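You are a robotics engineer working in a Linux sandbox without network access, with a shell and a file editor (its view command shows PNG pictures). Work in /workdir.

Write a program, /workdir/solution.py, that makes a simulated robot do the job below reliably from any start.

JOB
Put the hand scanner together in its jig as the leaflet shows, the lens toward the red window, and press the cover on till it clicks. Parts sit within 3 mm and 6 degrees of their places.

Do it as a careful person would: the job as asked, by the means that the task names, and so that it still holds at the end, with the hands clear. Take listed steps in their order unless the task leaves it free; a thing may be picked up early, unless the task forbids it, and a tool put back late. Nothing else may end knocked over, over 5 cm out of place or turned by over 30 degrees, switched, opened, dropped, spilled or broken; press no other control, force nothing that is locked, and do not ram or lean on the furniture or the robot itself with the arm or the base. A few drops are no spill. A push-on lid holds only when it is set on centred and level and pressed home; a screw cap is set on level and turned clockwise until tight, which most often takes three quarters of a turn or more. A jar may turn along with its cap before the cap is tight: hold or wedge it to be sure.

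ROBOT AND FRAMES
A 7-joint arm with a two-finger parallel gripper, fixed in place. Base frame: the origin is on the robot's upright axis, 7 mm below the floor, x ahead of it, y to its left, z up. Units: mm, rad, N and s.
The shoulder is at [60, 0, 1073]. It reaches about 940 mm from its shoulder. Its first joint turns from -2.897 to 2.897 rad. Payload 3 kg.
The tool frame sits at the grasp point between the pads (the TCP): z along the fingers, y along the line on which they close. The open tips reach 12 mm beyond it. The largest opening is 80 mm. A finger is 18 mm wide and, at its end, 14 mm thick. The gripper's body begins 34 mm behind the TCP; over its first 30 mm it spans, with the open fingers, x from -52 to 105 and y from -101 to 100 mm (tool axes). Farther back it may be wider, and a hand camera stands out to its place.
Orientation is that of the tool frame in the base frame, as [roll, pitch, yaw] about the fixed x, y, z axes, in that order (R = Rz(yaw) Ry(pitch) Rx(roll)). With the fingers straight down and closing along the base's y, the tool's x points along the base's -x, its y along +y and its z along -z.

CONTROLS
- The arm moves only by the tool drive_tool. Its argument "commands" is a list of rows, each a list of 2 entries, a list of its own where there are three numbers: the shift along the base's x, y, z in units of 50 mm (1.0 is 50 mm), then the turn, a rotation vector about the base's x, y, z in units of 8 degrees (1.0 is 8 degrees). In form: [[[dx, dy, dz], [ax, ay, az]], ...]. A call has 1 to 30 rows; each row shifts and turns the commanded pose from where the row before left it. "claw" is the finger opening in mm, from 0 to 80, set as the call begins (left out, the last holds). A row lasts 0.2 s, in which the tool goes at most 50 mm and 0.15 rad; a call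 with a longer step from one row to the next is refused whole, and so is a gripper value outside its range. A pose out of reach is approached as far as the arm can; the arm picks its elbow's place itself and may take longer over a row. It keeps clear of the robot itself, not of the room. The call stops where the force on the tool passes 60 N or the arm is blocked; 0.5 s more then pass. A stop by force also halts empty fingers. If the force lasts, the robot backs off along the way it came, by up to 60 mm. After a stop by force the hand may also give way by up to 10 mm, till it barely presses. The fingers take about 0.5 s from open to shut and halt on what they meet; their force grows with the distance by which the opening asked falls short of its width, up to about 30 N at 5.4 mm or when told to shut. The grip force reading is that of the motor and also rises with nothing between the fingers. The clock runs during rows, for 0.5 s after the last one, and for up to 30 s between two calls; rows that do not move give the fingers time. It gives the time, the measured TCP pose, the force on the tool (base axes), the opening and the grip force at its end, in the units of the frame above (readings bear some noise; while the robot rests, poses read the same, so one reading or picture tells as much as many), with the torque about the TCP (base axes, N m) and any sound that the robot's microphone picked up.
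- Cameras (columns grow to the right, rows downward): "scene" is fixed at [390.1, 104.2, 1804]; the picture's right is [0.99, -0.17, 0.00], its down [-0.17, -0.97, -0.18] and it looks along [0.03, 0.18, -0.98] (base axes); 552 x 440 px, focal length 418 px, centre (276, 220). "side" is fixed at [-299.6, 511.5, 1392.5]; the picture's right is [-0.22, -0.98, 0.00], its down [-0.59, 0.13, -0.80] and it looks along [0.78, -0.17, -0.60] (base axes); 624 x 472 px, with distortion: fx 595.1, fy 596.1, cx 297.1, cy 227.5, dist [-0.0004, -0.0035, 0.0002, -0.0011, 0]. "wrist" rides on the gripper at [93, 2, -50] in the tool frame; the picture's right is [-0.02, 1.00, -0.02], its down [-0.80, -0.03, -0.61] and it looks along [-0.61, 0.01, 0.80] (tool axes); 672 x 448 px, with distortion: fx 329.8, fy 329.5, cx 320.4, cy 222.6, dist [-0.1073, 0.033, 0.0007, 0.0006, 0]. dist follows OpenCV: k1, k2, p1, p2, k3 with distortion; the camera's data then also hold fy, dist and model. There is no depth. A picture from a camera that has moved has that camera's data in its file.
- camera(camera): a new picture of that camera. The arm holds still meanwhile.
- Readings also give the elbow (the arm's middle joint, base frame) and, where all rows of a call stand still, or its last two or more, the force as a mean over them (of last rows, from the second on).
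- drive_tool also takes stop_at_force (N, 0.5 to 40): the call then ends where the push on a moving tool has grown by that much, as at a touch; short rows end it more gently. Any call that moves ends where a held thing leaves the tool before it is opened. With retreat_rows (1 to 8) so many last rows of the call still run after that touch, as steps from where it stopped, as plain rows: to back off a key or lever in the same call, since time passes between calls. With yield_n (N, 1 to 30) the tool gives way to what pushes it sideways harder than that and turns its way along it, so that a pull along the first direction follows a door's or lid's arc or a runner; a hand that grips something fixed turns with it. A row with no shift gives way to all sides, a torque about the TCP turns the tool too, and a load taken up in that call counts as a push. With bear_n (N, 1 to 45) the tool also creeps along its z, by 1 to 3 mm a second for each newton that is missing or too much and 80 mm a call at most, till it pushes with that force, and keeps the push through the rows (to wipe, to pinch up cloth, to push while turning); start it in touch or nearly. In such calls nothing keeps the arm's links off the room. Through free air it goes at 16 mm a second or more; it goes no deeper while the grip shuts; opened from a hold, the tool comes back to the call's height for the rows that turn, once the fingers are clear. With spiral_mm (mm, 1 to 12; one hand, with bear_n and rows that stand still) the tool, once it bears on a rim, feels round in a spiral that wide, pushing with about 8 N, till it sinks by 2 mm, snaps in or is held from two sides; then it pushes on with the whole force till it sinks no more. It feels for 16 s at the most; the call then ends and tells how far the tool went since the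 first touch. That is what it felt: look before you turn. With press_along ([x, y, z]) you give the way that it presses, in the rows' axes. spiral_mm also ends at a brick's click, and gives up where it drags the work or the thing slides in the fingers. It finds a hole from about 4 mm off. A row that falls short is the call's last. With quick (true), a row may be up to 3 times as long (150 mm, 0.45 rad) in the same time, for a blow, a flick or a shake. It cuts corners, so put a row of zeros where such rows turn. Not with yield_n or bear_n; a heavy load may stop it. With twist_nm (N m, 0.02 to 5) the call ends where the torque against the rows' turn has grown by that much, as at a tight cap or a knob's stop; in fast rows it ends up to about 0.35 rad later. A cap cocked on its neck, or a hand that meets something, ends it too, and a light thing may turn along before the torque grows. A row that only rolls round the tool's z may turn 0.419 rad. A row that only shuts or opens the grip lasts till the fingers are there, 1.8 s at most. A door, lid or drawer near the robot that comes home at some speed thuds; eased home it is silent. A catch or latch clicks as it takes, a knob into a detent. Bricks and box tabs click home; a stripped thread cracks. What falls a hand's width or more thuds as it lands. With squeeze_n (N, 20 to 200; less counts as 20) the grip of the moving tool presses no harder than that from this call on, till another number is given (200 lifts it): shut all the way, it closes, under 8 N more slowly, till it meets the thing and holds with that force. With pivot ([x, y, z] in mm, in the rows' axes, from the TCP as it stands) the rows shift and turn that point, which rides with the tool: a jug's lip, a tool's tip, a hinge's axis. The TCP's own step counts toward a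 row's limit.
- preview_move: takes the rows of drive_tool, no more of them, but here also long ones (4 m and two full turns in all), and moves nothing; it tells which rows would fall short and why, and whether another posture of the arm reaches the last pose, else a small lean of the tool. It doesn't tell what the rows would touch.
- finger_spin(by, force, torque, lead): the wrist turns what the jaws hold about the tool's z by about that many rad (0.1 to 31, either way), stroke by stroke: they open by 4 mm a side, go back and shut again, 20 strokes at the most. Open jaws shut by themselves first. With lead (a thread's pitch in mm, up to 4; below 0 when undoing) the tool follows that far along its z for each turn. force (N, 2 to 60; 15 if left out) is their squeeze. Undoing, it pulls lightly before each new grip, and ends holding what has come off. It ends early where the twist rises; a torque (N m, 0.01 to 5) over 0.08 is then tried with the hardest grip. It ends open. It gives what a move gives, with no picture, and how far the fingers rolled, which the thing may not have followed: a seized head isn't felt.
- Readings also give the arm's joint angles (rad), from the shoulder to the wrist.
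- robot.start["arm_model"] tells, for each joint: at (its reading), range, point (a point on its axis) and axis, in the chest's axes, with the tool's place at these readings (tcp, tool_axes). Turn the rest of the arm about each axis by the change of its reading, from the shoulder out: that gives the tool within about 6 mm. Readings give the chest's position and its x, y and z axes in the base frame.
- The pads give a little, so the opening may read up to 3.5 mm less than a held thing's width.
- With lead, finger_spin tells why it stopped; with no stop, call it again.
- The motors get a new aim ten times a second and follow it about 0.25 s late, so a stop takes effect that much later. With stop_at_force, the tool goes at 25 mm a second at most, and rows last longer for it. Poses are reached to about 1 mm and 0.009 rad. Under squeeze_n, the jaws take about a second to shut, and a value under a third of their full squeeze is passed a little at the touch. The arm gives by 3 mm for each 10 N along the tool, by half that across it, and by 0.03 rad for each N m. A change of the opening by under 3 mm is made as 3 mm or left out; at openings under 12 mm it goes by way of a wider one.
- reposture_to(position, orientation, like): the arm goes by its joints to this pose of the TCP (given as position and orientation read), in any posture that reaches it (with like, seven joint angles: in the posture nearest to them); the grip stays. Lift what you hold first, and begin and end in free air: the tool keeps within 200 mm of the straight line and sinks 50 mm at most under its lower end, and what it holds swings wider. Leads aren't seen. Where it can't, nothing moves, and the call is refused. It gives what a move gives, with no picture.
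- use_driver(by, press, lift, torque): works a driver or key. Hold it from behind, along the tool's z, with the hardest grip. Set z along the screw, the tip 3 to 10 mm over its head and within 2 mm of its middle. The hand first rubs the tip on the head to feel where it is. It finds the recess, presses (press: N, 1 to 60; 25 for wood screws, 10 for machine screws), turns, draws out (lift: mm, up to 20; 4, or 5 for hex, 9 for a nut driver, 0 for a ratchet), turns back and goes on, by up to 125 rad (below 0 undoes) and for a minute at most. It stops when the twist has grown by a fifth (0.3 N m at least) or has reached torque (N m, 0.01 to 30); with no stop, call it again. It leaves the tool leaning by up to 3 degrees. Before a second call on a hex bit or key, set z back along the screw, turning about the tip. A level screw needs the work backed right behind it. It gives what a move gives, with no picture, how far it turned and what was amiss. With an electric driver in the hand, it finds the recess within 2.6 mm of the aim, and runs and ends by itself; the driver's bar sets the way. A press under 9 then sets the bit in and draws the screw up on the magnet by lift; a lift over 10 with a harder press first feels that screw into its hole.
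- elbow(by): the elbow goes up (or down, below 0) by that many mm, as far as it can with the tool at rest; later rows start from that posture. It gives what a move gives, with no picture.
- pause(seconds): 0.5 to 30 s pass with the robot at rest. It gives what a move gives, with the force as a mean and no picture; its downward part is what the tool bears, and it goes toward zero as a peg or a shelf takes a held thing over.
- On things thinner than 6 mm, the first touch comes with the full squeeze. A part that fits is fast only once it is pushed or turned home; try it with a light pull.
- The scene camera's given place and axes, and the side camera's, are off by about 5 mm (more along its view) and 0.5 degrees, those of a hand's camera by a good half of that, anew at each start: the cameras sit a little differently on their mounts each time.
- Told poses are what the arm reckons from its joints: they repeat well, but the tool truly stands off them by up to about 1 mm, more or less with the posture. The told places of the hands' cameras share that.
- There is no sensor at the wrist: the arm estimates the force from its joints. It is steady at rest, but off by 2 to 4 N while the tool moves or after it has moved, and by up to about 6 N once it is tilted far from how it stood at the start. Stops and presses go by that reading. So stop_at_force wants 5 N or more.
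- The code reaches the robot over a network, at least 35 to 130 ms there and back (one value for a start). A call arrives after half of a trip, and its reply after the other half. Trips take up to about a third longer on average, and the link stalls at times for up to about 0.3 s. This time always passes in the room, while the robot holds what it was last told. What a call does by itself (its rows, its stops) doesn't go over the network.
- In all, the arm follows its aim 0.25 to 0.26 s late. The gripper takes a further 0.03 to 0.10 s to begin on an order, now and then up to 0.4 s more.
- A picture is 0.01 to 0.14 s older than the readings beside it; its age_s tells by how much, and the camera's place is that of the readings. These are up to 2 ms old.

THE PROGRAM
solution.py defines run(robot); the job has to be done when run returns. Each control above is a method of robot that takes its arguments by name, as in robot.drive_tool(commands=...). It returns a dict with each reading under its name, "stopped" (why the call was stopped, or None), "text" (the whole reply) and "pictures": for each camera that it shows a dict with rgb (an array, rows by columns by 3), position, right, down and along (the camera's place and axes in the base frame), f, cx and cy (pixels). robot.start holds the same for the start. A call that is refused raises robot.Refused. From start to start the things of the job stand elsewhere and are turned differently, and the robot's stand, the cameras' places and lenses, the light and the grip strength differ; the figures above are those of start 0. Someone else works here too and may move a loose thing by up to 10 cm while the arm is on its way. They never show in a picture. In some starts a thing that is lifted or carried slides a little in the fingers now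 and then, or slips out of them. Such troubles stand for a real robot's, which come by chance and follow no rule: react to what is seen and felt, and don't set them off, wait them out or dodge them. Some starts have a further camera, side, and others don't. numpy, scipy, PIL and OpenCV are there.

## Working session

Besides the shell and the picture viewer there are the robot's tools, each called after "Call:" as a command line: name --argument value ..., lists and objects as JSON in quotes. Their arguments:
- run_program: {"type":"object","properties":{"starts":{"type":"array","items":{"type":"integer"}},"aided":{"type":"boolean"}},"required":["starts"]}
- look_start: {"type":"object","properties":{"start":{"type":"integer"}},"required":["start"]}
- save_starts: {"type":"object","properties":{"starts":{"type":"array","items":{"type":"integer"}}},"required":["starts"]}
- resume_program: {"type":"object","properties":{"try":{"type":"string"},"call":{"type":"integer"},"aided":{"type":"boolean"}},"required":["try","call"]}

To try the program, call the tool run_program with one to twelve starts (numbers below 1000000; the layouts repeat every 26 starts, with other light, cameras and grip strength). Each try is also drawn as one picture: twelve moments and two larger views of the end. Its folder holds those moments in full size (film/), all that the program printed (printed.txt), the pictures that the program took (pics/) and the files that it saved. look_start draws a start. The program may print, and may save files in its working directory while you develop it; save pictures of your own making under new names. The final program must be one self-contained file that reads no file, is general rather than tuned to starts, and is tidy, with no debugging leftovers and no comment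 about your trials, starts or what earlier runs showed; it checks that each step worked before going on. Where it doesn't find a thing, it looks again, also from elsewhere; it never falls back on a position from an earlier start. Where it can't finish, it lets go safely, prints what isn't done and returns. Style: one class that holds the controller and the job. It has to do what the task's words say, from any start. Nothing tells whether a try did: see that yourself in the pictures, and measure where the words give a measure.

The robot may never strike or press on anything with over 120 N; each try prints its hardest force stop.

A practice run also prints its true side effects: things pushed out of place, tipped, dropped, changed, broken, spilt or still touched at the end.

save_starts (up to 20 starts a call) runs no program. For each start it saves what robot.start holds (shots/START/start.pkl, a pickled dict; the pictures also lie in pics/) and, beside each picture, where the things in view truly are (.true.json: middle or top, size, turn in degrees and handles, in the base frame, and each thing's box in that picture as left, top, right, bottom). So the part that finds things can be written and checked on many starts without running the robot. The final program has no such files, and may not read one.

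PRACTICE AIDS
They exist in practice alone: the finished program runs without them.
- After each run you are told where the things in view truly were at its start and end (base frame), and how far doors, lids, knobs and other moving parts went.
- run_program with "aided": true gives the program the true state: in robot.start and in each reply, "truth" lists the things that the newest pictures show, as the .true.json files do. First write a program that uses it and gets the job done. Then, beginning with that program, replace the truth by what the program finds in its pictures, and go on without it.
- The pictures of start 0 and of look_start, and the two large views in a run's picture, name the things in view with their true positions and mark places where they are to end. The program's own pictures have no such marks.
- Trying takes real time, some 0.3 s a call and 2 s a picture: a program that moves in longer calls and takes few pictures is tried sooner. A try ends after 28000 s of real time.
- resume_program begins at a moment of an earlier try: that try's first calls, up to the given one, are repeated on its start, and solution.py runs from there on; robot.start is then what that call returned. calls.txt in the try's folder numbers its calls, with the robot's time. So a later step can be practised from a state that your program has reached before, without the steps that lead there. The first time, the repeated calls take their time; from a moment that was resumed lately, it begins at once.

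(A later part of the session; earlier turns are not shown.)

```bash
cd /workdir && cat build.sh && wc -l src/* dev/* && cat src/a_geom.py src/b_draw.py
```

```text
#!/bin/bash
# ./build.sh  -> dev version ; ./build.sh final -> stripped
cd /workdir
if [ "$1" = final ]; then cat src/[a-f]_*.py | grep -v '# DEV' > solution.py; else cat src/[a-f]_*.py dev/tail.py > solution.py; fi
python3 -c "import solution" && wc -l solution.py
    215 src/a_geom.py
    113 src/b_draw.py
    190 src/c_edges.py
     84 src/d_find.py
    246 src/e_parts.py
    675 src/f_job.py
     34 dev/an.py
     29 dev/ba.py
     48 dev/base.py
     10 dev/cal008.pkl
     16 dev/e1.py
     23 dev/e2.py
     18 dev/e3.py
     17 dev/e4.py
     25 dev/e5.py
      8 dev/ed.py
      9 dev/g1.py
     69 dev/g2.py
      7 dev/g3.py
     86 dev/geo.py
      1 dev/h005.npy
      1 dev/h007.npy
     10 dev/hist.py
     10 dev/mkstate.py
      0 dev/params.json
    111 dev/poses008.pkl
     47 dev/replay.py
   1576 dev/resume.pkl
     20 dev/see.py
     20 dev/state.pkl
      3 dev/sum.sh
      8 dev/t1.py
      8 dev/t10.py
     15 dev/t11.py
     36 dev/t2.py
     13 dev/t3.py
     27 dev/t4.py
     17 dev/t5.py
     16 dev/t6.py
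      9 dev/t7.py
     12 dev/t8.py
     21 dev/t9.py
     57 dev/tail.py
   3960 total
"""Puts the hand scanner together in its jig.

Every part is found by fitting a drawing of it to the edges in the wrist camera's pictures: on
the bench, in the fingers and in its seat. Lengths are in mm, angles in rad, poses are 4 x 4.
"""
import itertools
import math
from types import SimpleNamespace as Record

import cv2
import numpy as np
from scipy import ndimage
from scipy.optimize import least_squares
from scipy.spatial import ConvexHull, KDTree
from scipy.spatial.transform import Rotation

PI = math.pi


# ---------------------------------------------------------------------------------- geometry

def wrap(angle):
    return (angle + PI) % (2 * PI) - PI


def unit(v):
    return v / np.maximum(np.linalg.norm(v, axis=-1, keepdims=True), 1e-9)


def twist(shift=(0, 0, 0), turn=(0, 0, 0)):
    """The pose with this origin and rotation vector."""
    pose = np.eye(4)
    pose[:3, :3] = Rotation.from_rotvec(turn).as_matrix()
    pose[:3, 3] = shift
    return pose


def planar(x=0.0, y=0.0, z=0.0, yaw=0.0):
    c, s = math.cos(yaw), math.sin(yaw)
    return np.array([[c, -s, 0, x], [s, c, 0, y], [0, 0, 1, z], [0, 0, 0, 1.0]])


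def inverse(pose):
    back = np.eye(4)
    back[:3, :3] = pose[:3, :3].T
    back[:3, 3] = -pose[:3, :3].T @ pose[:3, 3]
    return back


def carry(pose, points):
    return np.asarray(points, float) @ pose[:3, :3].T + pose[:3, 3]


def nudged(pose, shift=(0, 0, 0), turn=(0, 0, 0)):
    """The pose shifted and turned about its own origin, both in the base's axes."""
    moved = twist(pose[:3, 3] + shift, turn)
    moved[:3, :3] = moved[:3, :3] @ pose[:3, :3]
    return moved


def raised(pose, height):
    return planar(z=height) @ pose


def yaw_of(pose):
    return math.atan2(pose[1, 0] - pose[0, 1], pose[0, 0] + pose[1, 1])


def tilt_of(pose):
    return math.acos(np.clip(pose[2, 2], -1, 1))


def turn_between(a, b):
    return Rotation.from_matrix(b[:3, :3] @ a[:3, :3].T).as_rotvec()


def gap(a, b):
    """The distance and the angle between two poses."""
    return np.linalg.norm(a[:3, 3] - b[:3, 3]), np.linalg.norm(turn_between(a, b))


def lattice(*axes):
    return np.stack(np.meshgrid(*axes, indexing='ij'), -1).reshape(-1, len(axes)).astype(float)


# ------------------------------------------------------------------------------------ shapes

def rectangle(x, y, length, width, yaw=0.0):
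    corners = np.array([[1, -1, 0], [1, 1, 0], [-1, 1, 0], [-1, -1, 0]]) * [length / 2, width / 2, 0]
    return carry(planar(x, y, 0, yaw), corners)[:, :2]


def circle(x, y, radius, sides=20):
    angles = np.arange(sides) * 2 * PI / sides
    return np.c_[x + radius * np.cos(angles), y + radius * np.sin(angles)]


def inset(outline, by):
    """An anticlockwise outline with every side moved inward."""
    outline = np.asarray(outline, float)
    along = unit(np.roll(outline, -1, 0) - outline)
    after = np.c_[-along[:, 1], along[:, 0]]
    before = np.roll(after, 1, 0)
    return outline + by * (before + after) / (1 + (before * after).sum(1))[:, None]


def level(outline, z):
    return np.c_[np.asarray(outline, float), np.full(len(outline), z)]


def prism(outline, low, high):
    return np.vstack([level(outline, low), level(outline, high)])


def walls(outline, thickness, low, high, draft=0.0):
    """One block for each side of an outline. The height may differ from side to side, and the
    foot stands in by the draft."""
    count, blocks = len(outline), []
    for side, top in enumerate(np.broadcast_to(high, count)):
        ends = [side, (side + 1) % count]
        lean = draft * (np.max(high) - top) / (np.max(high) - low)
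        rings = [(draft, low), (draft + thickness, low), (lean, top), (lean + thickness, top)]
        blocks.append(np.vstack([level(inset(outline, by)[ends], z) for by, z in rings]))
    return blocks


def rounded_box(size, radius):
    ball = unit(lattice([0, 1], [0, 1], [0, 1])[1:]) * radius
    corner = np.array(size) / 2 - radius + ball
    return np.vstack([corner * sign for sign in lattice([-1, 1], [-1, 1], [-1, 1])]) + [0, 0, size[2] / 2]


def block_edges(hull):
    """(corner, corner, normal, normal) for every true edge of a convex block."""
    for face, others in enumerate(hull.neighbors):
        for corner, other in enumerate(others):
            left, right = hull.equations[face, :3], hull.equations[other, :3]
            if other > face and left @ right < 0.9995:
                yield (*np.delete(hull.simplices[face], corner), left, right)


def make_shape(bodies, prints=(), spacing=1.5):
    """Samples the edges of a thing. A body is a list of convex blocks fused into one piece, a
    print is an anticlockwise line on a face."""
    blocks = [block for body in bodies for block in body]
    corners = np.vstack(blocks + list(prints))
    rows, planes, first = [], [], 0

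    def sample(a, b, left, right, sharp, fused=()):
        count = max(1, round(np.linalg.norm(corners[b] - corners[a]) / spacing))
        share = (np.arange(count) + 0.5) / count
        points = corners[a] + share[:, None] * (corners[b] - corners[a])
        free = np.ones(count, bool)
        for other in fused:
            free &= (points @ other.equations[:, :3].T + other.equations[:, 3]).max(1) > 0.05
        rows.extend((a, b, s, sharp, *left, *right) for s in share[free])

    for body in bodies:
        hulls = [ConvexHull(block) for block in body]
        for hull in hulls:
            for a, b, left, right in block_edges(hull):
                sample(first + a, first + b, left, right, left @ right < 0.6,
                       [other for other in hulls if other is not hull])
            planes.append(np.unique(hull.equations.round(5), axis=0))
            first += len(hull.points)
    for line in prints:
        normal = unit(np.cross(line, np.roll(line, -1, 0)).sum(0))
        for i in range(len(line)):
            sample(first + i, first + (i + 1) % len(line), normal, normal, True)
        first += len(line)
    rows = np.array(rows, float)
    a, b = corners[rows[:, 0].astype(int)], corners[rows[:, 1].astype(int)]
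    solid = np.vstack(blocks)
    return Record(points=a + rows[:, 2:3] * (b - a), tangents=unit(b - a), sharp=rows[:, 3] > 0,
                  left=rows[:, 4:7], right=rows[:, 7:10], blocks=blocks, planes=np.vstack(planes),
                  starts=np.cumsum([0] + [len(p) for p in planes[:-1]]),
                  rows=rows, allcorners=corners,  # DEV
                  corners=solid[ConvexHull(solid).vertices], middle=(solid.min(0) + solid.max(0)) / 2,
                  half=np.ptp(solid, axis=0) / 2, radius=np.linalg.norm(np.ptp(solid, axis=0)) / 2)


def hidden_by(shape, pose, eye, points):
    """Which points the shape hides from the eye."""
    back = inverse(pose)
    eye, points = carry(back, eye), carry(back, points)
    rays = unit(eye - points)
    hidden = np.zeros(len(points), bool)
    near = np.linalg.norm(np.cross(shape.middle - points, rays), axis=1) < shape.radius
    if near.any():
        outside = points[near] @ shape.planes[:, :3].T + shape.planes[:, 3] + 0.03
        slope = rays[near] @ shape.planes[:, :3].T
        slope[np.abs(slope) < 1e-9] = 1e-9
        meet = -outside / slope
        enter = np.maximum.reduceat(np.where(slope < 0, meet, 0), shape.starts, axis=1)
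        leave = np.minimum.reduceat(np.where(slope > 0, meet, np.inf), shape.starts, axis=1)
        hidden[near] = (np.minimum(leave, np.linalg.norm(eye - points[near], axis=1)[:, None]) > np.maximum(enter, 0)).any(1)
    return hidden


def clearance(first, second, enough=15.0):
    """About how far two shapes, each with its pose, are apart; below zero where they overlap."""
    least = enough
    for (shape, pose), (other, place) in ((first, second), (second, first)):
        relative = inverse(pose) @ place
        if (np.abs(carry(relative, other.middle) - shape.middle)
                > shape.half + np.abs(relative[:3, :3]) @ other.half + enough).any():
            return enough
        points = carry(relative, np.vstack([other.points, other.corners]))
        points = points[(np.abs(points - shape.middle) < shape.half + enough).all(1)]
        if len(points):
            outside = points @ shape.planes[:, :3].T + shape.planes[:, 3]
            least = min(least, np.maximum.reduceat(outside, shape.starts, axis=1).min())
    return least


# ---------------------------------------------------------------------------------- drawings
# At size 1, each standing on z = 0. The jig, the shell and the cover share their axes: x toward
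# the window, y from the handle to the head.

OUTLINE = np.array([(68.5, 34.6), (68.5, 92.5), (-38.8, 92.5), (-56.2, 75.3), (-56.2, 49.9), (-43.4, 30.0),
                    (-69.1, -75.4), (-60.0, -86.0), (-34.8, -92.2), (-24.1, -83.9), (2.1, 21.1), (12.3, 34.4)])
HANDLE_YAW = math.radians(-13.8)
PLATE_TOP = 8.0
LEAFLET_LEAN = math.radians(18)
POSTS = [(69.4, 43.8, 14.3, 0), (69.4, 81.5, 14.3, 0), (57.6, 92.75, 12.8, 90), (-25.8, 92.75, 16.1, 90),
         (-57.5, 61.6, 15.3, 180), (-66.8, -61.5, 18.3, 166.3), (-48.0, -91.0, 15.8, 256.3),
         (-20.1, -72.6, 17.5, -13.9)]
SMALL = ('module', 'window', 'board', 'battery', 'trigger')
ORDER = ('shell', *SMALL, 'cover')


def jig_drawing():
    section = [(0, PLATE_TOP), (9.6, PLATE_TOP), (9.6, 23.7), (3.2, 23.7), (0, 18.8)]
    posts = [[carry(planar(x, y, 0, math.radians(facing)),
                    [(out, end * length / 2, z) for out, z in section for end in (-1, 1)])]
             for x, y, length, facing in POSTS]
    screws = [level(circle(x, y, 4.5, 12), PLATE_TOP + 0.3) for x, y in ((-74.7, 100.7), (71.6, -2.4), (71.4, -95.1))]
    return [[prism(rectangle(-0.4, 0.2, 169.3, 216.4), 0.8, PLATE_TOP)], *posts], screws


def shell_drawing():
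    rim = np.insert(OUTLINE, [1, 1, 10], [(68.5, 47.3), (68.5, 79.7), (-5.45, -9.17)], 0)
    heights = np.full(len(rim), 25.8)
    heights[[1, 12]] = 13.1, 10.9
    body = walls(rim, 3.3, 1.0, heights, draft=1.1)
    body += [prism(inset(OUTLINE, 3.8)[piece], 1.0, 3.0)
             for piece in ([0, 1, 2, 3, 4, 11], [4, 5, 10, 11], [5, 6, 7, 8, 9, 10])]
    body += walls(rectangle(27.7, 63.5, 44.8, 36.1), 2.1, 3.0, 15.3)
    body += walls(rectangle(60.0, 63.5, 10.4, 47.8), 1.8, 3.0, 14.3)
    body += walls(rectangle(-38.0, -44.5, 27.5, 78.1, HANDLE_YAW), 1.7, 3.0, 15.3)
    for x, y, radius, top, pin, tip in ((-32.5, 74.3, 4.4, 21.6, 1.4, 30.0), (-6.7, 74.3, 4.4, 21.6, 1.4, 30.0),
                                        (-18.4, 17.1, 5.4, 11.7, 2.0, 25.4)):
        body += [prism(circle(x, y, radius, 12), 3.0, top), prism(circle(x, y, pin, 8), top, tip)]
    body.append(prism(circle(-19.6, 50.6, 4.4, 12), 3.0, 21.6))
    tabs = [[prism(rectangle(x, y, length, 2.9, math.radians(facing)), 16.9, 32.2)]
            for x, y, length, facing in ((-17.5, 87.75, 17.4, 0), (47.2, 87.75, 13.4, 0), (47.2, 39.3, 13.4, 0),
                                         (-51.4, 62.5, 15.8, 90), (-60.0, -59.1, 18.5, 76.3),
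                                         (-25.1, -67.7, 15.4, 76.0))]
    return [body, *tabs], []


def cover_drawing():
    body = [np.vstack([level(OUTLINE[piece], 1.0), level(inset(OUTLINE, 1.2)[piece], 24.8)])
            for piece in ([0, 1, 2, 3, 4, 11], [4, 5, 10, 11], [5, 6, 7, 8, 9, 10])]
    ribs = [carry(planar(-28.7, -7.0, 0, HANDLE_YAW), level(rectangle(0, -8.6 * i, 28.1, 3.6), 26.1))
            for i in range(9)]
    return [body], [level(rectangle(19.5, 65.0, 47.7, 13.2), 24.9), *ribs]


def module_drawing():
    lens = prism(circle(0, 25.1, 9.5), 17.95, 23.6)[:, [2, 0, 1]]
    arrow = [(-11.4, -2.5), (1.5, -2.5), (1.5, -8.2), (12.5, 0), (1.5, 8.2), (1.5, 2.5), (-11.4, 2.5)]
    return ([[prism(rectangle(0, 0, 35.9, 27.3), 0.6, 38.4)], [lens]],
            [level(rectangle(0, 0, 29.9, 21.3), 39.2), level(arrow, 39.2)])


def board_drawing():
    chips = [(0, 12.9, 11.2, 6.9), (-13.4, -9.6, 7.9, 11.1), (13.0, -1.7, 4.7, 9.8), (14.1, -12.9, 6.7, 6.7)]
    return ([[prism(rectangle(0, 0, 39.1, 36.7), 0.5, 2.2)], [prism(circle(0, -2.2, 7.3), 2.2, 17.1)]],
            [level(circle(x, 11.8, 2.7, 10), 2.2) for x in (-12.9, 12.9)]
            + [level(rectangle(*chip), 3.3) for chip in chips] + [level(circle(0, -2.2, 1.4, 8), 17.2)])


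def trigger_drawing():
    blade = [(0.9, 4.4), (28.6, 4.4), (31.4, -18.2), (8.5, -18.2)]
    return [[prism(circle(0, 0, 7.0), 0.6, 26.8), prism(blade, 0.6, 26.8)]], [level(circle(0, 0, 2.5, 10), 26.8)]


def tray_drawing():
    return [[prism(rectangle(0, 0, 132, 51), 0.5, 4.2)], walls(rectangle(-38.5, 0, 50, 11.5), 2.2, 4.2, 14.5),
            [prism(rectangle(40, -4.5, 29, 19), 4.2, 13)]], []


def make_shapes(size):
    drawings = {'jig': jig_drawing(), 'tray': tray_drawing(), 'shell': shell_drawing(), 'cover': cover_drawing(),
                'module': module_drawing(), 'board': board_drawing(), 'trigger': trigger_drawing(),
                'battery': ([[rounded_box((20.3, 70.4, 39.0), 3.4) + [0, 0, 0.5]]], []),
                'window': ([[prism(rectangle(0, 0, 3.0, 40.5), 0.2, 40.7)]], [])}
    spacings = {**dict.fromkeys(SMALL, 1.5), 'window': 0.8}
    shapes = {name: make_shape([[size * block for block in body] for body in bodies],
                               [size * line for line in prints], spacings.get(name, 2.2))
              for name, (bodies, prints) in drawings.items()}
    for name, shape in shapes.items():
        shape.name, shape.painted = name, shape.blocks
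    shapes['module'].painted = [size * drawings['module'][1][0]]
    shapes['board'].painted = shapes['board'].blocks[:1]
    return shapes


def box(low, high, spacing=40):
    return make_shape([[lattice(*zip(low, high))]], spacing=spacing)


def leaflet_shape(width):
    section = width * np.array([(0, 0), (0.32, 0), (0.7 * math.tan(LEAFLET_LEAN), 0.7)])
    return make_shape([[prism(section, -width / 2, width / 2)[:, [2, 0, 1]]]], spacing=6)


# The robot's hand in the tool's axes; a finger has its pad at y = 0.
FINGER_VEIL = make_shape([[prism(rectangle(0, 7, 23, 19), -11, 14),
                           np.vstack([level(rectangle(0, 9, 24, 18), -10), level(rectangle(0, 17, 30, 30), -45)])]])
FINGER = make_shape([[prism(rectangle(0, 7, 18, 14), -8, 12.5)],
                     [np.vstack([level(rectangle(0, 9, 20, 15), -8), level(rectangle(0, 15, 22, 27), -36)])]], spacing=2.5)
HAND = make_shape([[np.vstack([level(rectangle(0, 0, 48, 210), -31), prism(rectangle(0, 0, 72, 212), -100, -70)])],
                   [prism(rectangle(72, 0, 84, 40), -85, -38)], [prism(rectangle(-42, 0, 28, 56), -100, -42)],
                   [prism(circle(0, 0, 90, 12), -160, -105)], [prism(circle(0, 0, 58, 12), -300, -160)]], spacing=10)
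```

```bash
cd /workdir && sed -n 1,420p src/f_job.py
```

```text
# ----------------------------------------------------------------------------------- the job

class Assembler:
    """Drives the arm and does the job. A step that did not work raises RuntimeError."""

    def __init__(self, robot):
        start = robot.start
        self.robot, self.arm, self.chest = robot, start['arm_model'], twist(start['chest position'])
        self.shoulder = carry(self.chest, self.arm['point'][0])
        self.errors, self.pressed, self.clicked = np.zeros(13), set(), False
        self.note(start)
        self.aim = self.told
        self.bracket = inverse(self.told) @ make_view(start['pictures']['wrist']).told
        self.jig = self.size = self.bench = self.white = self.held = None
        self.shapes, self.grips, self.fixtures, self.poses = {}, {}, {}, {}
        self.lost, self.failed = {}, []

    # ------------------------------------------------------------------------------- moving

    def listen(self, reply):
        self.clicked |= any(sound in str(reply.get('heard')) for sound in ('snap', 'click'))
        return reply

    def note(self, reply):
        self.reply = self.listen(reply)
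        self.axes = joint_axes(self.arm, self.chest, reply['joint angles'])
        self.told = twist(reply['position'], Rotation.from_euler('xyz', reply['orientation']).as_rotvec())

    @property
    def tool(self):
        return arm_error(self.axes, self.errors) @ self.told

    @property
    def force(self):
        return np.linalg.norm(self.reply['contact_force'])

    def posture(self, tool):
        """A tool pose as position, lean and heading, the heading counted as the last joint can turn."""
        lean = unit(np.cross((0, 0, -1), tool[:3, 2])) * tilt_of(tool @ DOWN)
        easy = math.atan2(*(tool[:3, 3] - self.shoulder)[1::-1]) - np.mean(self.arm['range'][6])
        return np.r_[tool[:3, 3], lean[:2], easy + wrap(yaw_of(twist(turn=-lean) @ tool @ DOWN) - easy)]

    @staticmethod
    def steps(start, end, stride):
        """Tool poses from one posture to another, a row apart."""
        count = math.ceil(max(np.linalg.norm((end - start)[:3]), 320 * np.linalg.norm((end - start)[3:])) / stride)
        return [twist(p[:3], (*p[3:5], 0)) @ planar(yaw=p[5]) @ DOWN for p in np.linspace(start, end, count + 1)[1:]]

    def follow(self, aims, settle=0, **options):
        """Commands these told poses row by row. Gives why the arm stopped early, if it did."""
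        aims, stopped = [self.aim, *aims], ''
        aims += aims[-1:] * max(settle, len(aims) < 2)
        while len(aims) > 1 and not stopped:
            part, aims = aims[:31], aims[30:]
            rows = [[((b - a)[:3, 3] / 50).tolist(), (turn_between(a, b) / math.radians(8)).tolist()]
                    for a, b in zip(part, part[1:])]
            self.note(self.robot.drive_tool(commands=rows, **options))
            self.aim, stopped = part[-1], self.reply['stopped'] or ''
            if stopped:
                way = unit((part[-1] - part[0])[:3, 3])
                self.aim = nudged(part[0], way * (way @ (self.told - part[0])[:3, 3]))
            distance, angle = gap(self.aim, self.told)
            if 'measured' in stopped or (distance > 3 or angle > 0.02) and (stopped or self.force < 6):
                self.aim = self.told
            if self.held and ('left the tool' in stopped or self.reply['grip_width'] < 0.3 * self.held.width):
                name, self.lost[self.held.name], self.held = self.held.name, self.tool[:3, 3], None
                raise RuntimeError(f'the {name} slipped out of the fingers')
        return stopped

    def shift(self, by, stride=30, **options):
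        return self.follow(self.steps(self.posture(self.aim), self.posture(nudged(self.aim, by)), stride), **options)

    def move(self, goal, stride=30, **options):
        told = self.told @ inverse(self.tool) @ goal
        return self.follow(self.steps(self.posture(self.aim), self.posture(told), stride), **options)

    def centre(self, goal, carried=UPRIGHT):
        """Brings a pose that the tool carries slowly to a goal, and trims what it is off sideways."""
        self.move(goal @ inverse(carried), 8, settle=2)
        for _ in range(3):
            miss = (goal - self.tool @ carried)[:3, 3]
            if np.abs(miss[:2]).max() > 0.6:
                self.shift(np.round(miss) * (1, 1, 0), settle=1)

    def sink(self, depth, force):
        """Goes down slowly till the push has grown by a force, at most by depth, and eases off."""
        stopped = self.shift((0, 0, -depth), 2 if force < 10 else max(1, depth / 29), stop_at_force=force)
        if (self.told - self.aim)[2, 3] > 1.5:
            self.shift((0, 0, (self.told - self.aim)[2, 3]), 5)
        return stopped

    def touch(self, point):
        """Sets the shut fingertips down on a point. Gives whether they met something."""
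        self.travel(planar(*point, yaw_of(self.jig) + PI / 2) @ planar(z=TIP + 15) @ DOWN, claw=0)
        return self.sink(27, 6)

    def set_claw(self, opening):
        self.follow([], 3, claw=float(np.clip(opening, 0, 80)))

    def strain(self, tool):
        """What it costs the arm to hold this pose; infinite beyond its reach."""
        x, z = tool[:3, 0], tool[:3, 2]
        wrist = tool[:3, 3] - 207 * z - self.shoulder
        outward = unit(wrist - (wrist @ z) * z)
        stretch = np.linalg.norm(wrist - 88 * outward)
        low, high = self.arm['range'][6]
        spare = (high - low) / 2 - abs(wrap(math.atan2(outward @ tool[:3, 1], -outward @ x) - (low + high) / 2))
        if not 230 < stretch < 709 or spare < 0.08:
            return math.inf
        return max(0, stretch - 690) / 10 + 4 * max(0, 0.3 - spare)

    def things(self, *left_out):
        """The shapes and poses of all that is known to stand about."""
        known = {**self.fixtures, **{name: (self.shapes[name], pose) for name, pose in self.poses.items()}}
        return [thing for name, thing in known.items() if name not in left_out]

    @staticmethod
    def fingers(tool, opening, shape=FINGER):
        return [(shape, tool @ planar(yaw=side) @ planar(y=opening / 2)) for side in (0, PI)]

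    def room_at(self, tool, opening):
        """The least distance of the hand and its load from anything else."""
        moving, things = [(HAND, tool), *self.fingers(tool, opening)], self.things('left', 'right')
        if self.held:
            moving.append((self.shapes[self.held.name], tool @ self.held.pose))
        return min((clearance(a, b) for a in moving for b in things), default=15)

    def travel(self, goal, **options):
        """Goes to a pose in free air by the plainest way that keeps clear of everything."""
        start, end = self.posture(self.tool), self.posture(goal)
        opening = max(self.reply['grip_width'], options.get('claw', 0))
        needed = min(11, self.room_at(self.tool, opening), self.room_at(goal, opening)) - 1
        best = (-math.inf, [])
        for lift, front in ((None, math.inf), *itertools.product((0, 30, 80), (math.inf, -20, -90))):
            corners, route, room = [start, start.copy(), end.copy(), end], [], needed
            for corner in corners[1:3]:
                corner[2] = corner[2] if lift is None else max(start[2], end[2]) + lift
                corner[:3] -= self.jig[:3, 1] * max(0, carry(inverse(self.jig), corner[:3])[1] - front)
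            for a, b in zip(corners, corners[1:]):
                leg = self.steps(a, b, 15 if self.held else 20)
                route += leg + 2 * leg[-1:]
            for tool in route:
                room = min(room, self.room_at(tool, opening), math.inf if self.strain(tool) < math.inf else needed - 3)
                if room <= best[0]:
                    break
            best = max(best, (room, route), key=lambda way: way[0])
            if room >= needed:
                break
        if best[0] < needed: self.say('tight route', best[0], needed)  # DEV
        back = self.told @ inverse(self.tool)
        stopped = self.follow([back @ tool for tool in best[1][1::2]], 2, **options)
        distance, angle = gap(self.tool, goal)
        if stopped or distance > 8 or angle > 0.06:
            raise RuntimeError(f'the arm did not get where it was sent ({stopped or "out of reach"})')

    # ------------------------------------------------------------------------------ looking

    def snap(self):
        view = make_view(self.listen(self.robot.camera(camera='wrist'))['pictures']['wrist'])
        self.told = view.told @ inverse(self.bracket)
        view.axes, view.tool = self.axes, self.tool
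        view.screens = self.fingers(self.tool, self.reply['grip_width'], FINGER_VEIL)
        return self.develop(view)

    def develop(self, view):
        """Gives a view its true pose, its colours, and the mask of where loose parts may show."""
        view.pose = camera_pose(view, self.errors)
        if self.bench is not None:
            view.tones = cv2.cvtColor(np.float32(view.image / self.white), cv2.COLOR_RGB2HSV)
            rows, columns = (np.arange(1.5, count, 4) for count in view.image.shape[:2])
            spots = on_level(view, lattice(rows, columns)[:, ::-1], self.jig[2, 3] + 12)
            places = carry(inverse(self.jig), spots)[:, :2]
            free = ((places > self.bench[0] - (150, 20)) & (places < self.bench[1] + (150, 40))).all(1)
            for shape, pose in (*view.screens, self.fixtures['leaflet'], self.fixtures['jig']):
                free &= ~hidden_by(shape, pose, view.pose[:3, 3], spots)
            view.open = cv2.resize(np.uint8(free.reshape(len(rows), -1)), view.image.shape[1::-1]) > 0
        return view

    def look_at(self, point, distance, heading=0.0, tilt=0.65):
        """A picture of a point, looking so far from straight down and turned so far from the jig's y."""
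        pitch = math.atan2(-self.bracket[0, 2], self.bracket[2, 2])
        for steeper, turn in itertools.product((0, 0.2, -0.2, 0.4), (0, 0.4, -0.4, 0.8, -0.8)):
            tool = planar(yaw=yaw_of(self.jig) + PI / 2 + heading + turn) @ twist(turn=(0, pitch - tilt - steeper, 0)) @ DOWN
            tool = nudged(tool, point - carry(tool @ self.bracket, (0, 0, distance)))
            if self.strain(tool) < math.inf and self.room_at(tool, 80) > 10:
                self.travel(tool, claw=80)
                break
        return self.snap()

    def find_jig(self):
        """Roughly, in the fixed cameras' pictures or else by looking round with the hand."""
        def glances():
            yield [make_view(picture) for picture in self.robot.start['pictures'].values()]
            first = math.atan2(*(self.tool[:3, 3] - self.shoulder)[1::-1])
            for azimuth in np.clip(first + np.array([0, 0.6, -0.6, 1.2, -1.2, 1.8, -1.8]), -2.7, 2.7):
                self.move(planar(*self.shoulder, azimuth) @ planar(x=420) @ DOWN, settle=2)
                yield [self.snap()]

        for views in glances():
            guess = max((guess_jig(view, BENCH_HEIGHT) for view in views), key=lambda guess: guess.score)
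            if guess.score > 3.8:
                self.jig = guess.pose
                self.move(self.jig @ planar(0, -150, 330, PI / 2) @ DOWN, settle=2)
                guess = guess_jig(self.snap(), BENCH_HEIGHT)
                if guess.score > 3.8:
                    self.jig = guess.pose
                    return
        raise RuntimeError('the jig is nowhere to be seen')

    def survey(self):
        """Measures the jig, the robot's own errors and the surroundings, and looks for the parts."""
        self.find_jig()
        zoom = self.robot.start['pictures']['wrist']['f'] / 335
        wide = [self.look_at(carry(self.jig, (x, 0, 0)), 360 * zoom, tilt=0.7) for x in (-330, -165, 330, 165, 0)]
        close = [self.look_at(carry(self.jig, (0, -10, 8)), distance * zoom, heading, tilt)
                 for heading, tilt, distance in ((0, 0.25, 250), (0, 0.95, 235), (-1.3, 0.65, 220),
                                                 (1.3, 0.65, 220), (2.6, 0.65, 220))]
        guesses = [guess_jig(view, BENCH_HEIGHT) for view in wide[-1:] + close]
        guesses = [guess for guess in guesses if guess.score > 3.8]
        if len(guesses) < 3:
            raise RuntimeError('the jig does not show in enough pictures')
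        self.jig, self.size, self.errors, match = calibrate(wide + close, *rough_calibration(guesses))
        self.say('calibrated', match, self.size, self.errors[:3], self.jig[2, 3])  # DEV
        if match < 0.45:
            raise RuntimeError('the pictures of the jig do not agree')
        self.shapes = make_shapes(self.size)
        self.grips = {name: make_grips(name, self.size) for name in ORDER}
        plate = level(lattice(range(-70, 70, 5), range(-90, 90, 5)), PLATE_TOP)
        self.white = median_colour(wide[-1], carry(self.jig, self.size * plate))
        self.bench = (left, _), (right, back) = find_bench(wide[0], wide[-1], wide[2], self.jig, self.size)
        self.fixtures = {'jig': (self.shapes['jig'], self.jig),
                         'leaflet': find_leaflet(wide, self.jig, self.size, self.bench, self.white),
                         'bench': (box((-900, -500, -60), (900, 500, 0), 200), self.jig),
                         'wall': (box((-900, back, 0), (900, back + 300, 900), 200), self.jig),
                         'left': (box((-900, -500, 0), (left - 20, back, CLUTTER), 100), self.jig),
                         'right': (box((right + 20, -500, 0), (900, back, CLUTTER), 100), self.jig)}
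        tray, match = find_tray(wide, self.shapes['tray'], self.jig, self.bench)
        if match > 0.35:
            self.fixtures['tray'] = (self.shapes['tray'], tray)
        self.take_stock([self.develop(view) for view in wide + close[-3:]])
        self.search(*ORDER)
        self.feel_height(wide + close)

    def feel_height(self, views):
        """Touches the jig's plate where it is bare, and corrects all that was measured in the views."""
        spots = carry(self.jig, self.size * lattice(range(40, -50, -20), range(-40, 30, 20), [PLATE_TOP]))
        spot = max(spots, key=lambda spot: self.room_at(planar(*spot, yaw_of(self.jig) + PI / 2) @ planar(z=28) @ DOWN, 0))
        touched = self.touch(spot) and abs(self.tool[2, 3] - TIP - spot[2]) < 6
        touches = [(self.axes, carry(self.told, (0, 0, TIP + 0.5)))]
        self.say('touched', touched, self.tool[2, 3] - TIP - 0.5 - spot[2])  # DEV
        self.shift((0, 0, 80))
        if touched:
            jig, _, self.errors, match = calibrate(views, self.jig, self.size, self.errors, touches)
            self.say('calibrated', match, _ - self.size, self.errors[:3], jig[2, 3], (jig - self.jig)[:3, 3])  # DEV
            self.jig, change = jig, jig @ inverse(self.jig)
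            self.poses = {name: change @ pose for name, pose in self.poses.items()}
            self.fixtures = {name: (shape, change @ pose) for name, (shape, pose) in self.fixtures.items()}
        self.surveyed()  # DEV

    def floor(self, point):
        """The height of the bare surface under a point."""
        for name in ('jig', 'tray'):
            if name in self.fixtures:
                shape, pose = self.fixtures[name]
                if (np.abs(carry(inverse(pose), point))[:2] < shape.half[:2]).all():
                    return pose[2, 3] + shape.blocks[0][:, 2].max()
        return self.jig[2, 3]

    def screens(self, name):
        return self.things(name, 'bench', 'wall', 'left', 'right')

    def forget(self, name):
        self.lost[name] = carry(self.poses.pop(name), self.shapes[name].middle)

    def take_stock(self, views):
        """Gives up the loose parts that these views show to be gone, and looks for all missing ones."""
        for name, pose in list(self.poses.items()):
            shape, screens = self.shapes[name], self.screens(name)
            shares = [(paint_match(view, shape, pose, screens), view) for view in views]
            clear = [view for share, view in shares if share is not None]
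            if clear: self.say('still', name, [share for share, _ in shares if share is not None], fit_pose(clear, shape, pose, LYING, screens)[1])  # DEV
            if (clear and not self.seated(name) and max(share or 0 for share, _ in shares) < 0.75
                    and fit_pose(clear, shape, pose, LYING, screens)[1] < 0.35):
                self.say('GONE', name)  # DEV
                self.forget(name)
        for name in ('shell', 'cover', *SMALL):
            if name not in self.poses:
                for match, pose in find_part(views, self.shapes[name], self.seats(name)[0], self.floor, self.screens(name))[:1]:
                    self.say('found', name, match, self.off(name, pose))  # DEV
                    if match > 0.55:
                        self.poses[name] = pose
                        self.lost.pop(name, None)

    def search(self, *wanted):
        """Looks where parts were lost, and all over the bench till the wanted ones are found."""
        def look_round(spot, distance, headings):
            spot = np.r_[spot[:2], self.jig[2, 3] + 15]
            self.take_stock([self.look_at(spot, distance, heading, 0.6) for heading in headings])

        while self.lost:
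            look_round(self.lost.popitem()[1], 250, (-1.2, 1.2, 0))
        for x, y in ((0, 0), (-200, -50), (-360, -50), (-330, 150), (200, -50), (360, -50), (330, 150)):
            if not self.poses.keys() >= set(wanted):
                look_round(carry(self.jig, (x, y, 0)), 280, (-0.7, 0.7))

    def refit(self, name, views, slack=LEANING, fresh=1):
        """Follows a part from where it was into the last so many views, unless it is out of their
        sight, and sharpens its pose with all."""
        shape, screens, fits = self.shapes[name], self.screens(name), []
        starts = [self.poses[name]]
        if sum(edges.weight.sum() for edges in edges_in(views[-fresh:], shape, starts[0], screens)) < shape.radius:
            self.say('out of sight', name)  # DEV
            return
        if name == 'window' and gap(starts[0], self.seats(name)[0])[0] < 8:
            starts = [self.seats(name)[0] @ twist(turn=(0, lean, 0)) for lean in np.linspace(-0.27, 0.27, 7)]
        for pose in starts:
            pose = best_nudge(views[-fresh:], shape, pose, flat_nudges(3, 3 / shape.radius), screens)
            pose = fit_pose(views, shape, pose, slack if len(views) > 1 else LYING, screens)[0]
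            match = fit_pose(views[-fresh:], shape, pose, LYING, screens, spreads=(0.8,))[1]
            fits.append((match + 0.3 * paint_share(views, shape, pose, screens), match, pose))
        _, match, pose = max(fits, key=lambda fit: fit[0])
        self.say('refit', name, match, paint_match(views[-1], shape, pose, screens), (pose - self.poses[name])[:3, 3], math.degrees(tilt_of(pose)))  # DEV
        self.show(views[-1], name, pose)  # DEV
        self.fits = fits  # DEV
        if match < 0.42:
            self.forget(name)
            raise RuntimeError(f'the {name} is not where it was')
        self.poses[name] = pose

    def refit_held(self, view):
        """Measures how the held part lies in the fingers. Gives how far that has changed."""
        name, tool = self.held.name, view.tool
        shape, screens, before = self.shapes[name], self.screens(name), tool @ self.held.pose
        sight = unit(carry(before, shape.middle) - view.pose[:3, 3])
        pad = tool[:3, 1]
        edge_on = name == 'window' and abs(pad @ before[:3, 0]) > 0.7
        ways = np.array([np.r_[pad, 0, 0, 0], np.r_[0, 0, 1, 0, 0, 0], np.r_[np.cross(pad, (before - tool)[:3, 3]), pad]])
        turns = [0] if edge_on else np.linspace(-4, 4, 17) / shape.radius
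        pose = best_nudge([view], shape, before, lattice(np.linspace(-2, 2, 9), np.linspace(-7, 7, 29), turns) @ ways, screens)
        if name == 'board':
            knob = planar(*shape.blocks[1].mean(0))
            turned = [before @ knob @ planar(yaw=yaw) @ inverse(knob) for yaw in np.linspace(-0.45, 0.45, 13)]
            pose = max([pose, *turned], key=lambda pose: fit_pose([view], shape, pose, LEANING, screens)[1])
        if edge_on:
            slack = np.diag(np.square([0.15, 0.15, 2, 0.003, 0.003, 0.003]))
            slack[:3, :3] += 4 * np.outer(pad, pad)
            slack[3:, 3:] += 0.01 ** 2 * (np.eye(3) - np.outer(pad, pad))
        else:
            slack = np.diag(np.square([3, 3, 3, 0.03, 0.03, 0.03]))
            if gap(pose, before)[0] < 1.5:
                slack[:3, :3] -= (9 - 0.3 ** 2) * np.outer(sight, sight)
        pose, match = fit_pose([view], shape, pose, slack, screens)
        self.say('held', name, match, paint_match(view, shape, pose, screens), (inverse(tool) @ pose - self.held.pose)[:3, 3], np.degrees(turn_between(self.held.pose, inverse(tool) @ pose)))  # DEV
        self.show(view, name, pose)  # DEV
        if match < 0.4:
            raise RuntimeError(f'the {name} does not lie in the fingers as it should')
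        self.held.pose = inverse(tool) @ pose
        return np.linalg.norm(carry(pose, shape.corners) - carry(before, shape.corners), axis=1).max()

    # ----------------------------------------------------------------------------- planning

    def seats(self, name):
        """The poses in which a part is home: two if it is the same either way round."""
        x, y, z, yaw, _ = SEATS[name]
        seat = self.jig if name == 'shell' else self.poses['shell'] if self.seated('shell') else self.seats('shell')[0]
        seat = seat @ planar(*self.size * np.array([x, y, z]), yaw)
        return [seat, seat @ planar(yaw=PI)] if name in ('window', 'battery') else [seat]

    def seated(self, name, above=0.0):
        """Whether a part is in its seat, or up to so far above it."""
        if name not in self.poses:
            return False
        middle, pose = self.shapes[name].middle, self.poses[name]
        seat = min(self.seats(name), key=lambda seat: gap(seat, pose)[1])
        miss = carry(pose, middle) - carry(seat, middle)
        miss[2] -= np.clip(miss[2], 0, above)
        return np.linalg.norm(miss) < 2.5 and gap(seat, pose)[1] < math.radians((5 if name in SMALL else 1.5) + above / 3)

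    def crowding(self, tool, openings, things):
        """The cost of bringing the hand to a pose among these things, and the best of the openings."""
        room = min(clearance((HAND, tool), thing) for thing in things)
        if room < 1:
            return math.inf, None
        solid = [thing for thing in things if all(thing is not self.fixtures[side] for side in ('left', 'right'))]
        best = (math.inf, None)
        for rank, opening in enumerate(openings):
            least = min(clearance(finger, thing, 3) for finger in self.fingers(tool, opening) for thing in solid)
            if least < 0.6:
                break
            best = min(best, (0.4 * (3 - least) ** 2 + 0.7 * (len(openings) - 1 - rank) ** 2, opening))
        return best[0] + max(0, 10 - room) / 5, best[1]

    def transfers(self, name, start, goal, count=1, bare=False):
        """The best grips for taking a part from one pose to another; with bare, only the bench
        counts at the goal."""
        def ease(grip):
            take, put = start @ grip.hold, goal @ grip.hold
            leans = np.array([tilt_of(take @ DOWN), tilt_of(put @ DOWN)])
            if leans.max() > 1.25:
                return math.inf
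            failures = sum(distance < 15 and angle < 0.3 for distance, angle in (gap(take, tool) for tool in self.failed))
            return grip.cost + 4 * leans @ leans + 3 * failures + self.strain(take) + (0 if bare else self.strain(put))

        shape, things, plans = self.shapes[name], self.things(name), []
        for cost, grip in sorted(((ease(grip), grip) for grip in self.grips[name]), key=lambda pair: pair[0]):
            if cost >= (plans[count - 1].cost if len(plans) >= count else math.inf):
                break
            if min(clearance(finger, (shape, UPRIGHT)) for finger in self.fingers(grip.hold, grip.width + 4)) < 0.6:
                continue
            taking, opening = self.crowding(start @ grip.hold, np.minimum(grip.width + np.array([6, 11, 18]), 80), things)
            for drop in np.arange(self.size * SEATS[name][4] - 1.5, 0, -1) if name == 'window' and taking < math.inf else [0]:
                putting = self.crowding(raised(goal, drop) @ grip.hold, [max(grip.width + 5, 12)],
                                        [self.fixtures['bench']] if bare else things)[0]
                if taking + putting < math.inf:
                    plans.append(Record(cost=cost + taking + putting + drop / 4, grip=grip, opening=opening, goal=goal, drop=drop))
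            plans.sort(key=lambda plan: plan.cost)
        return plans[:count]
```

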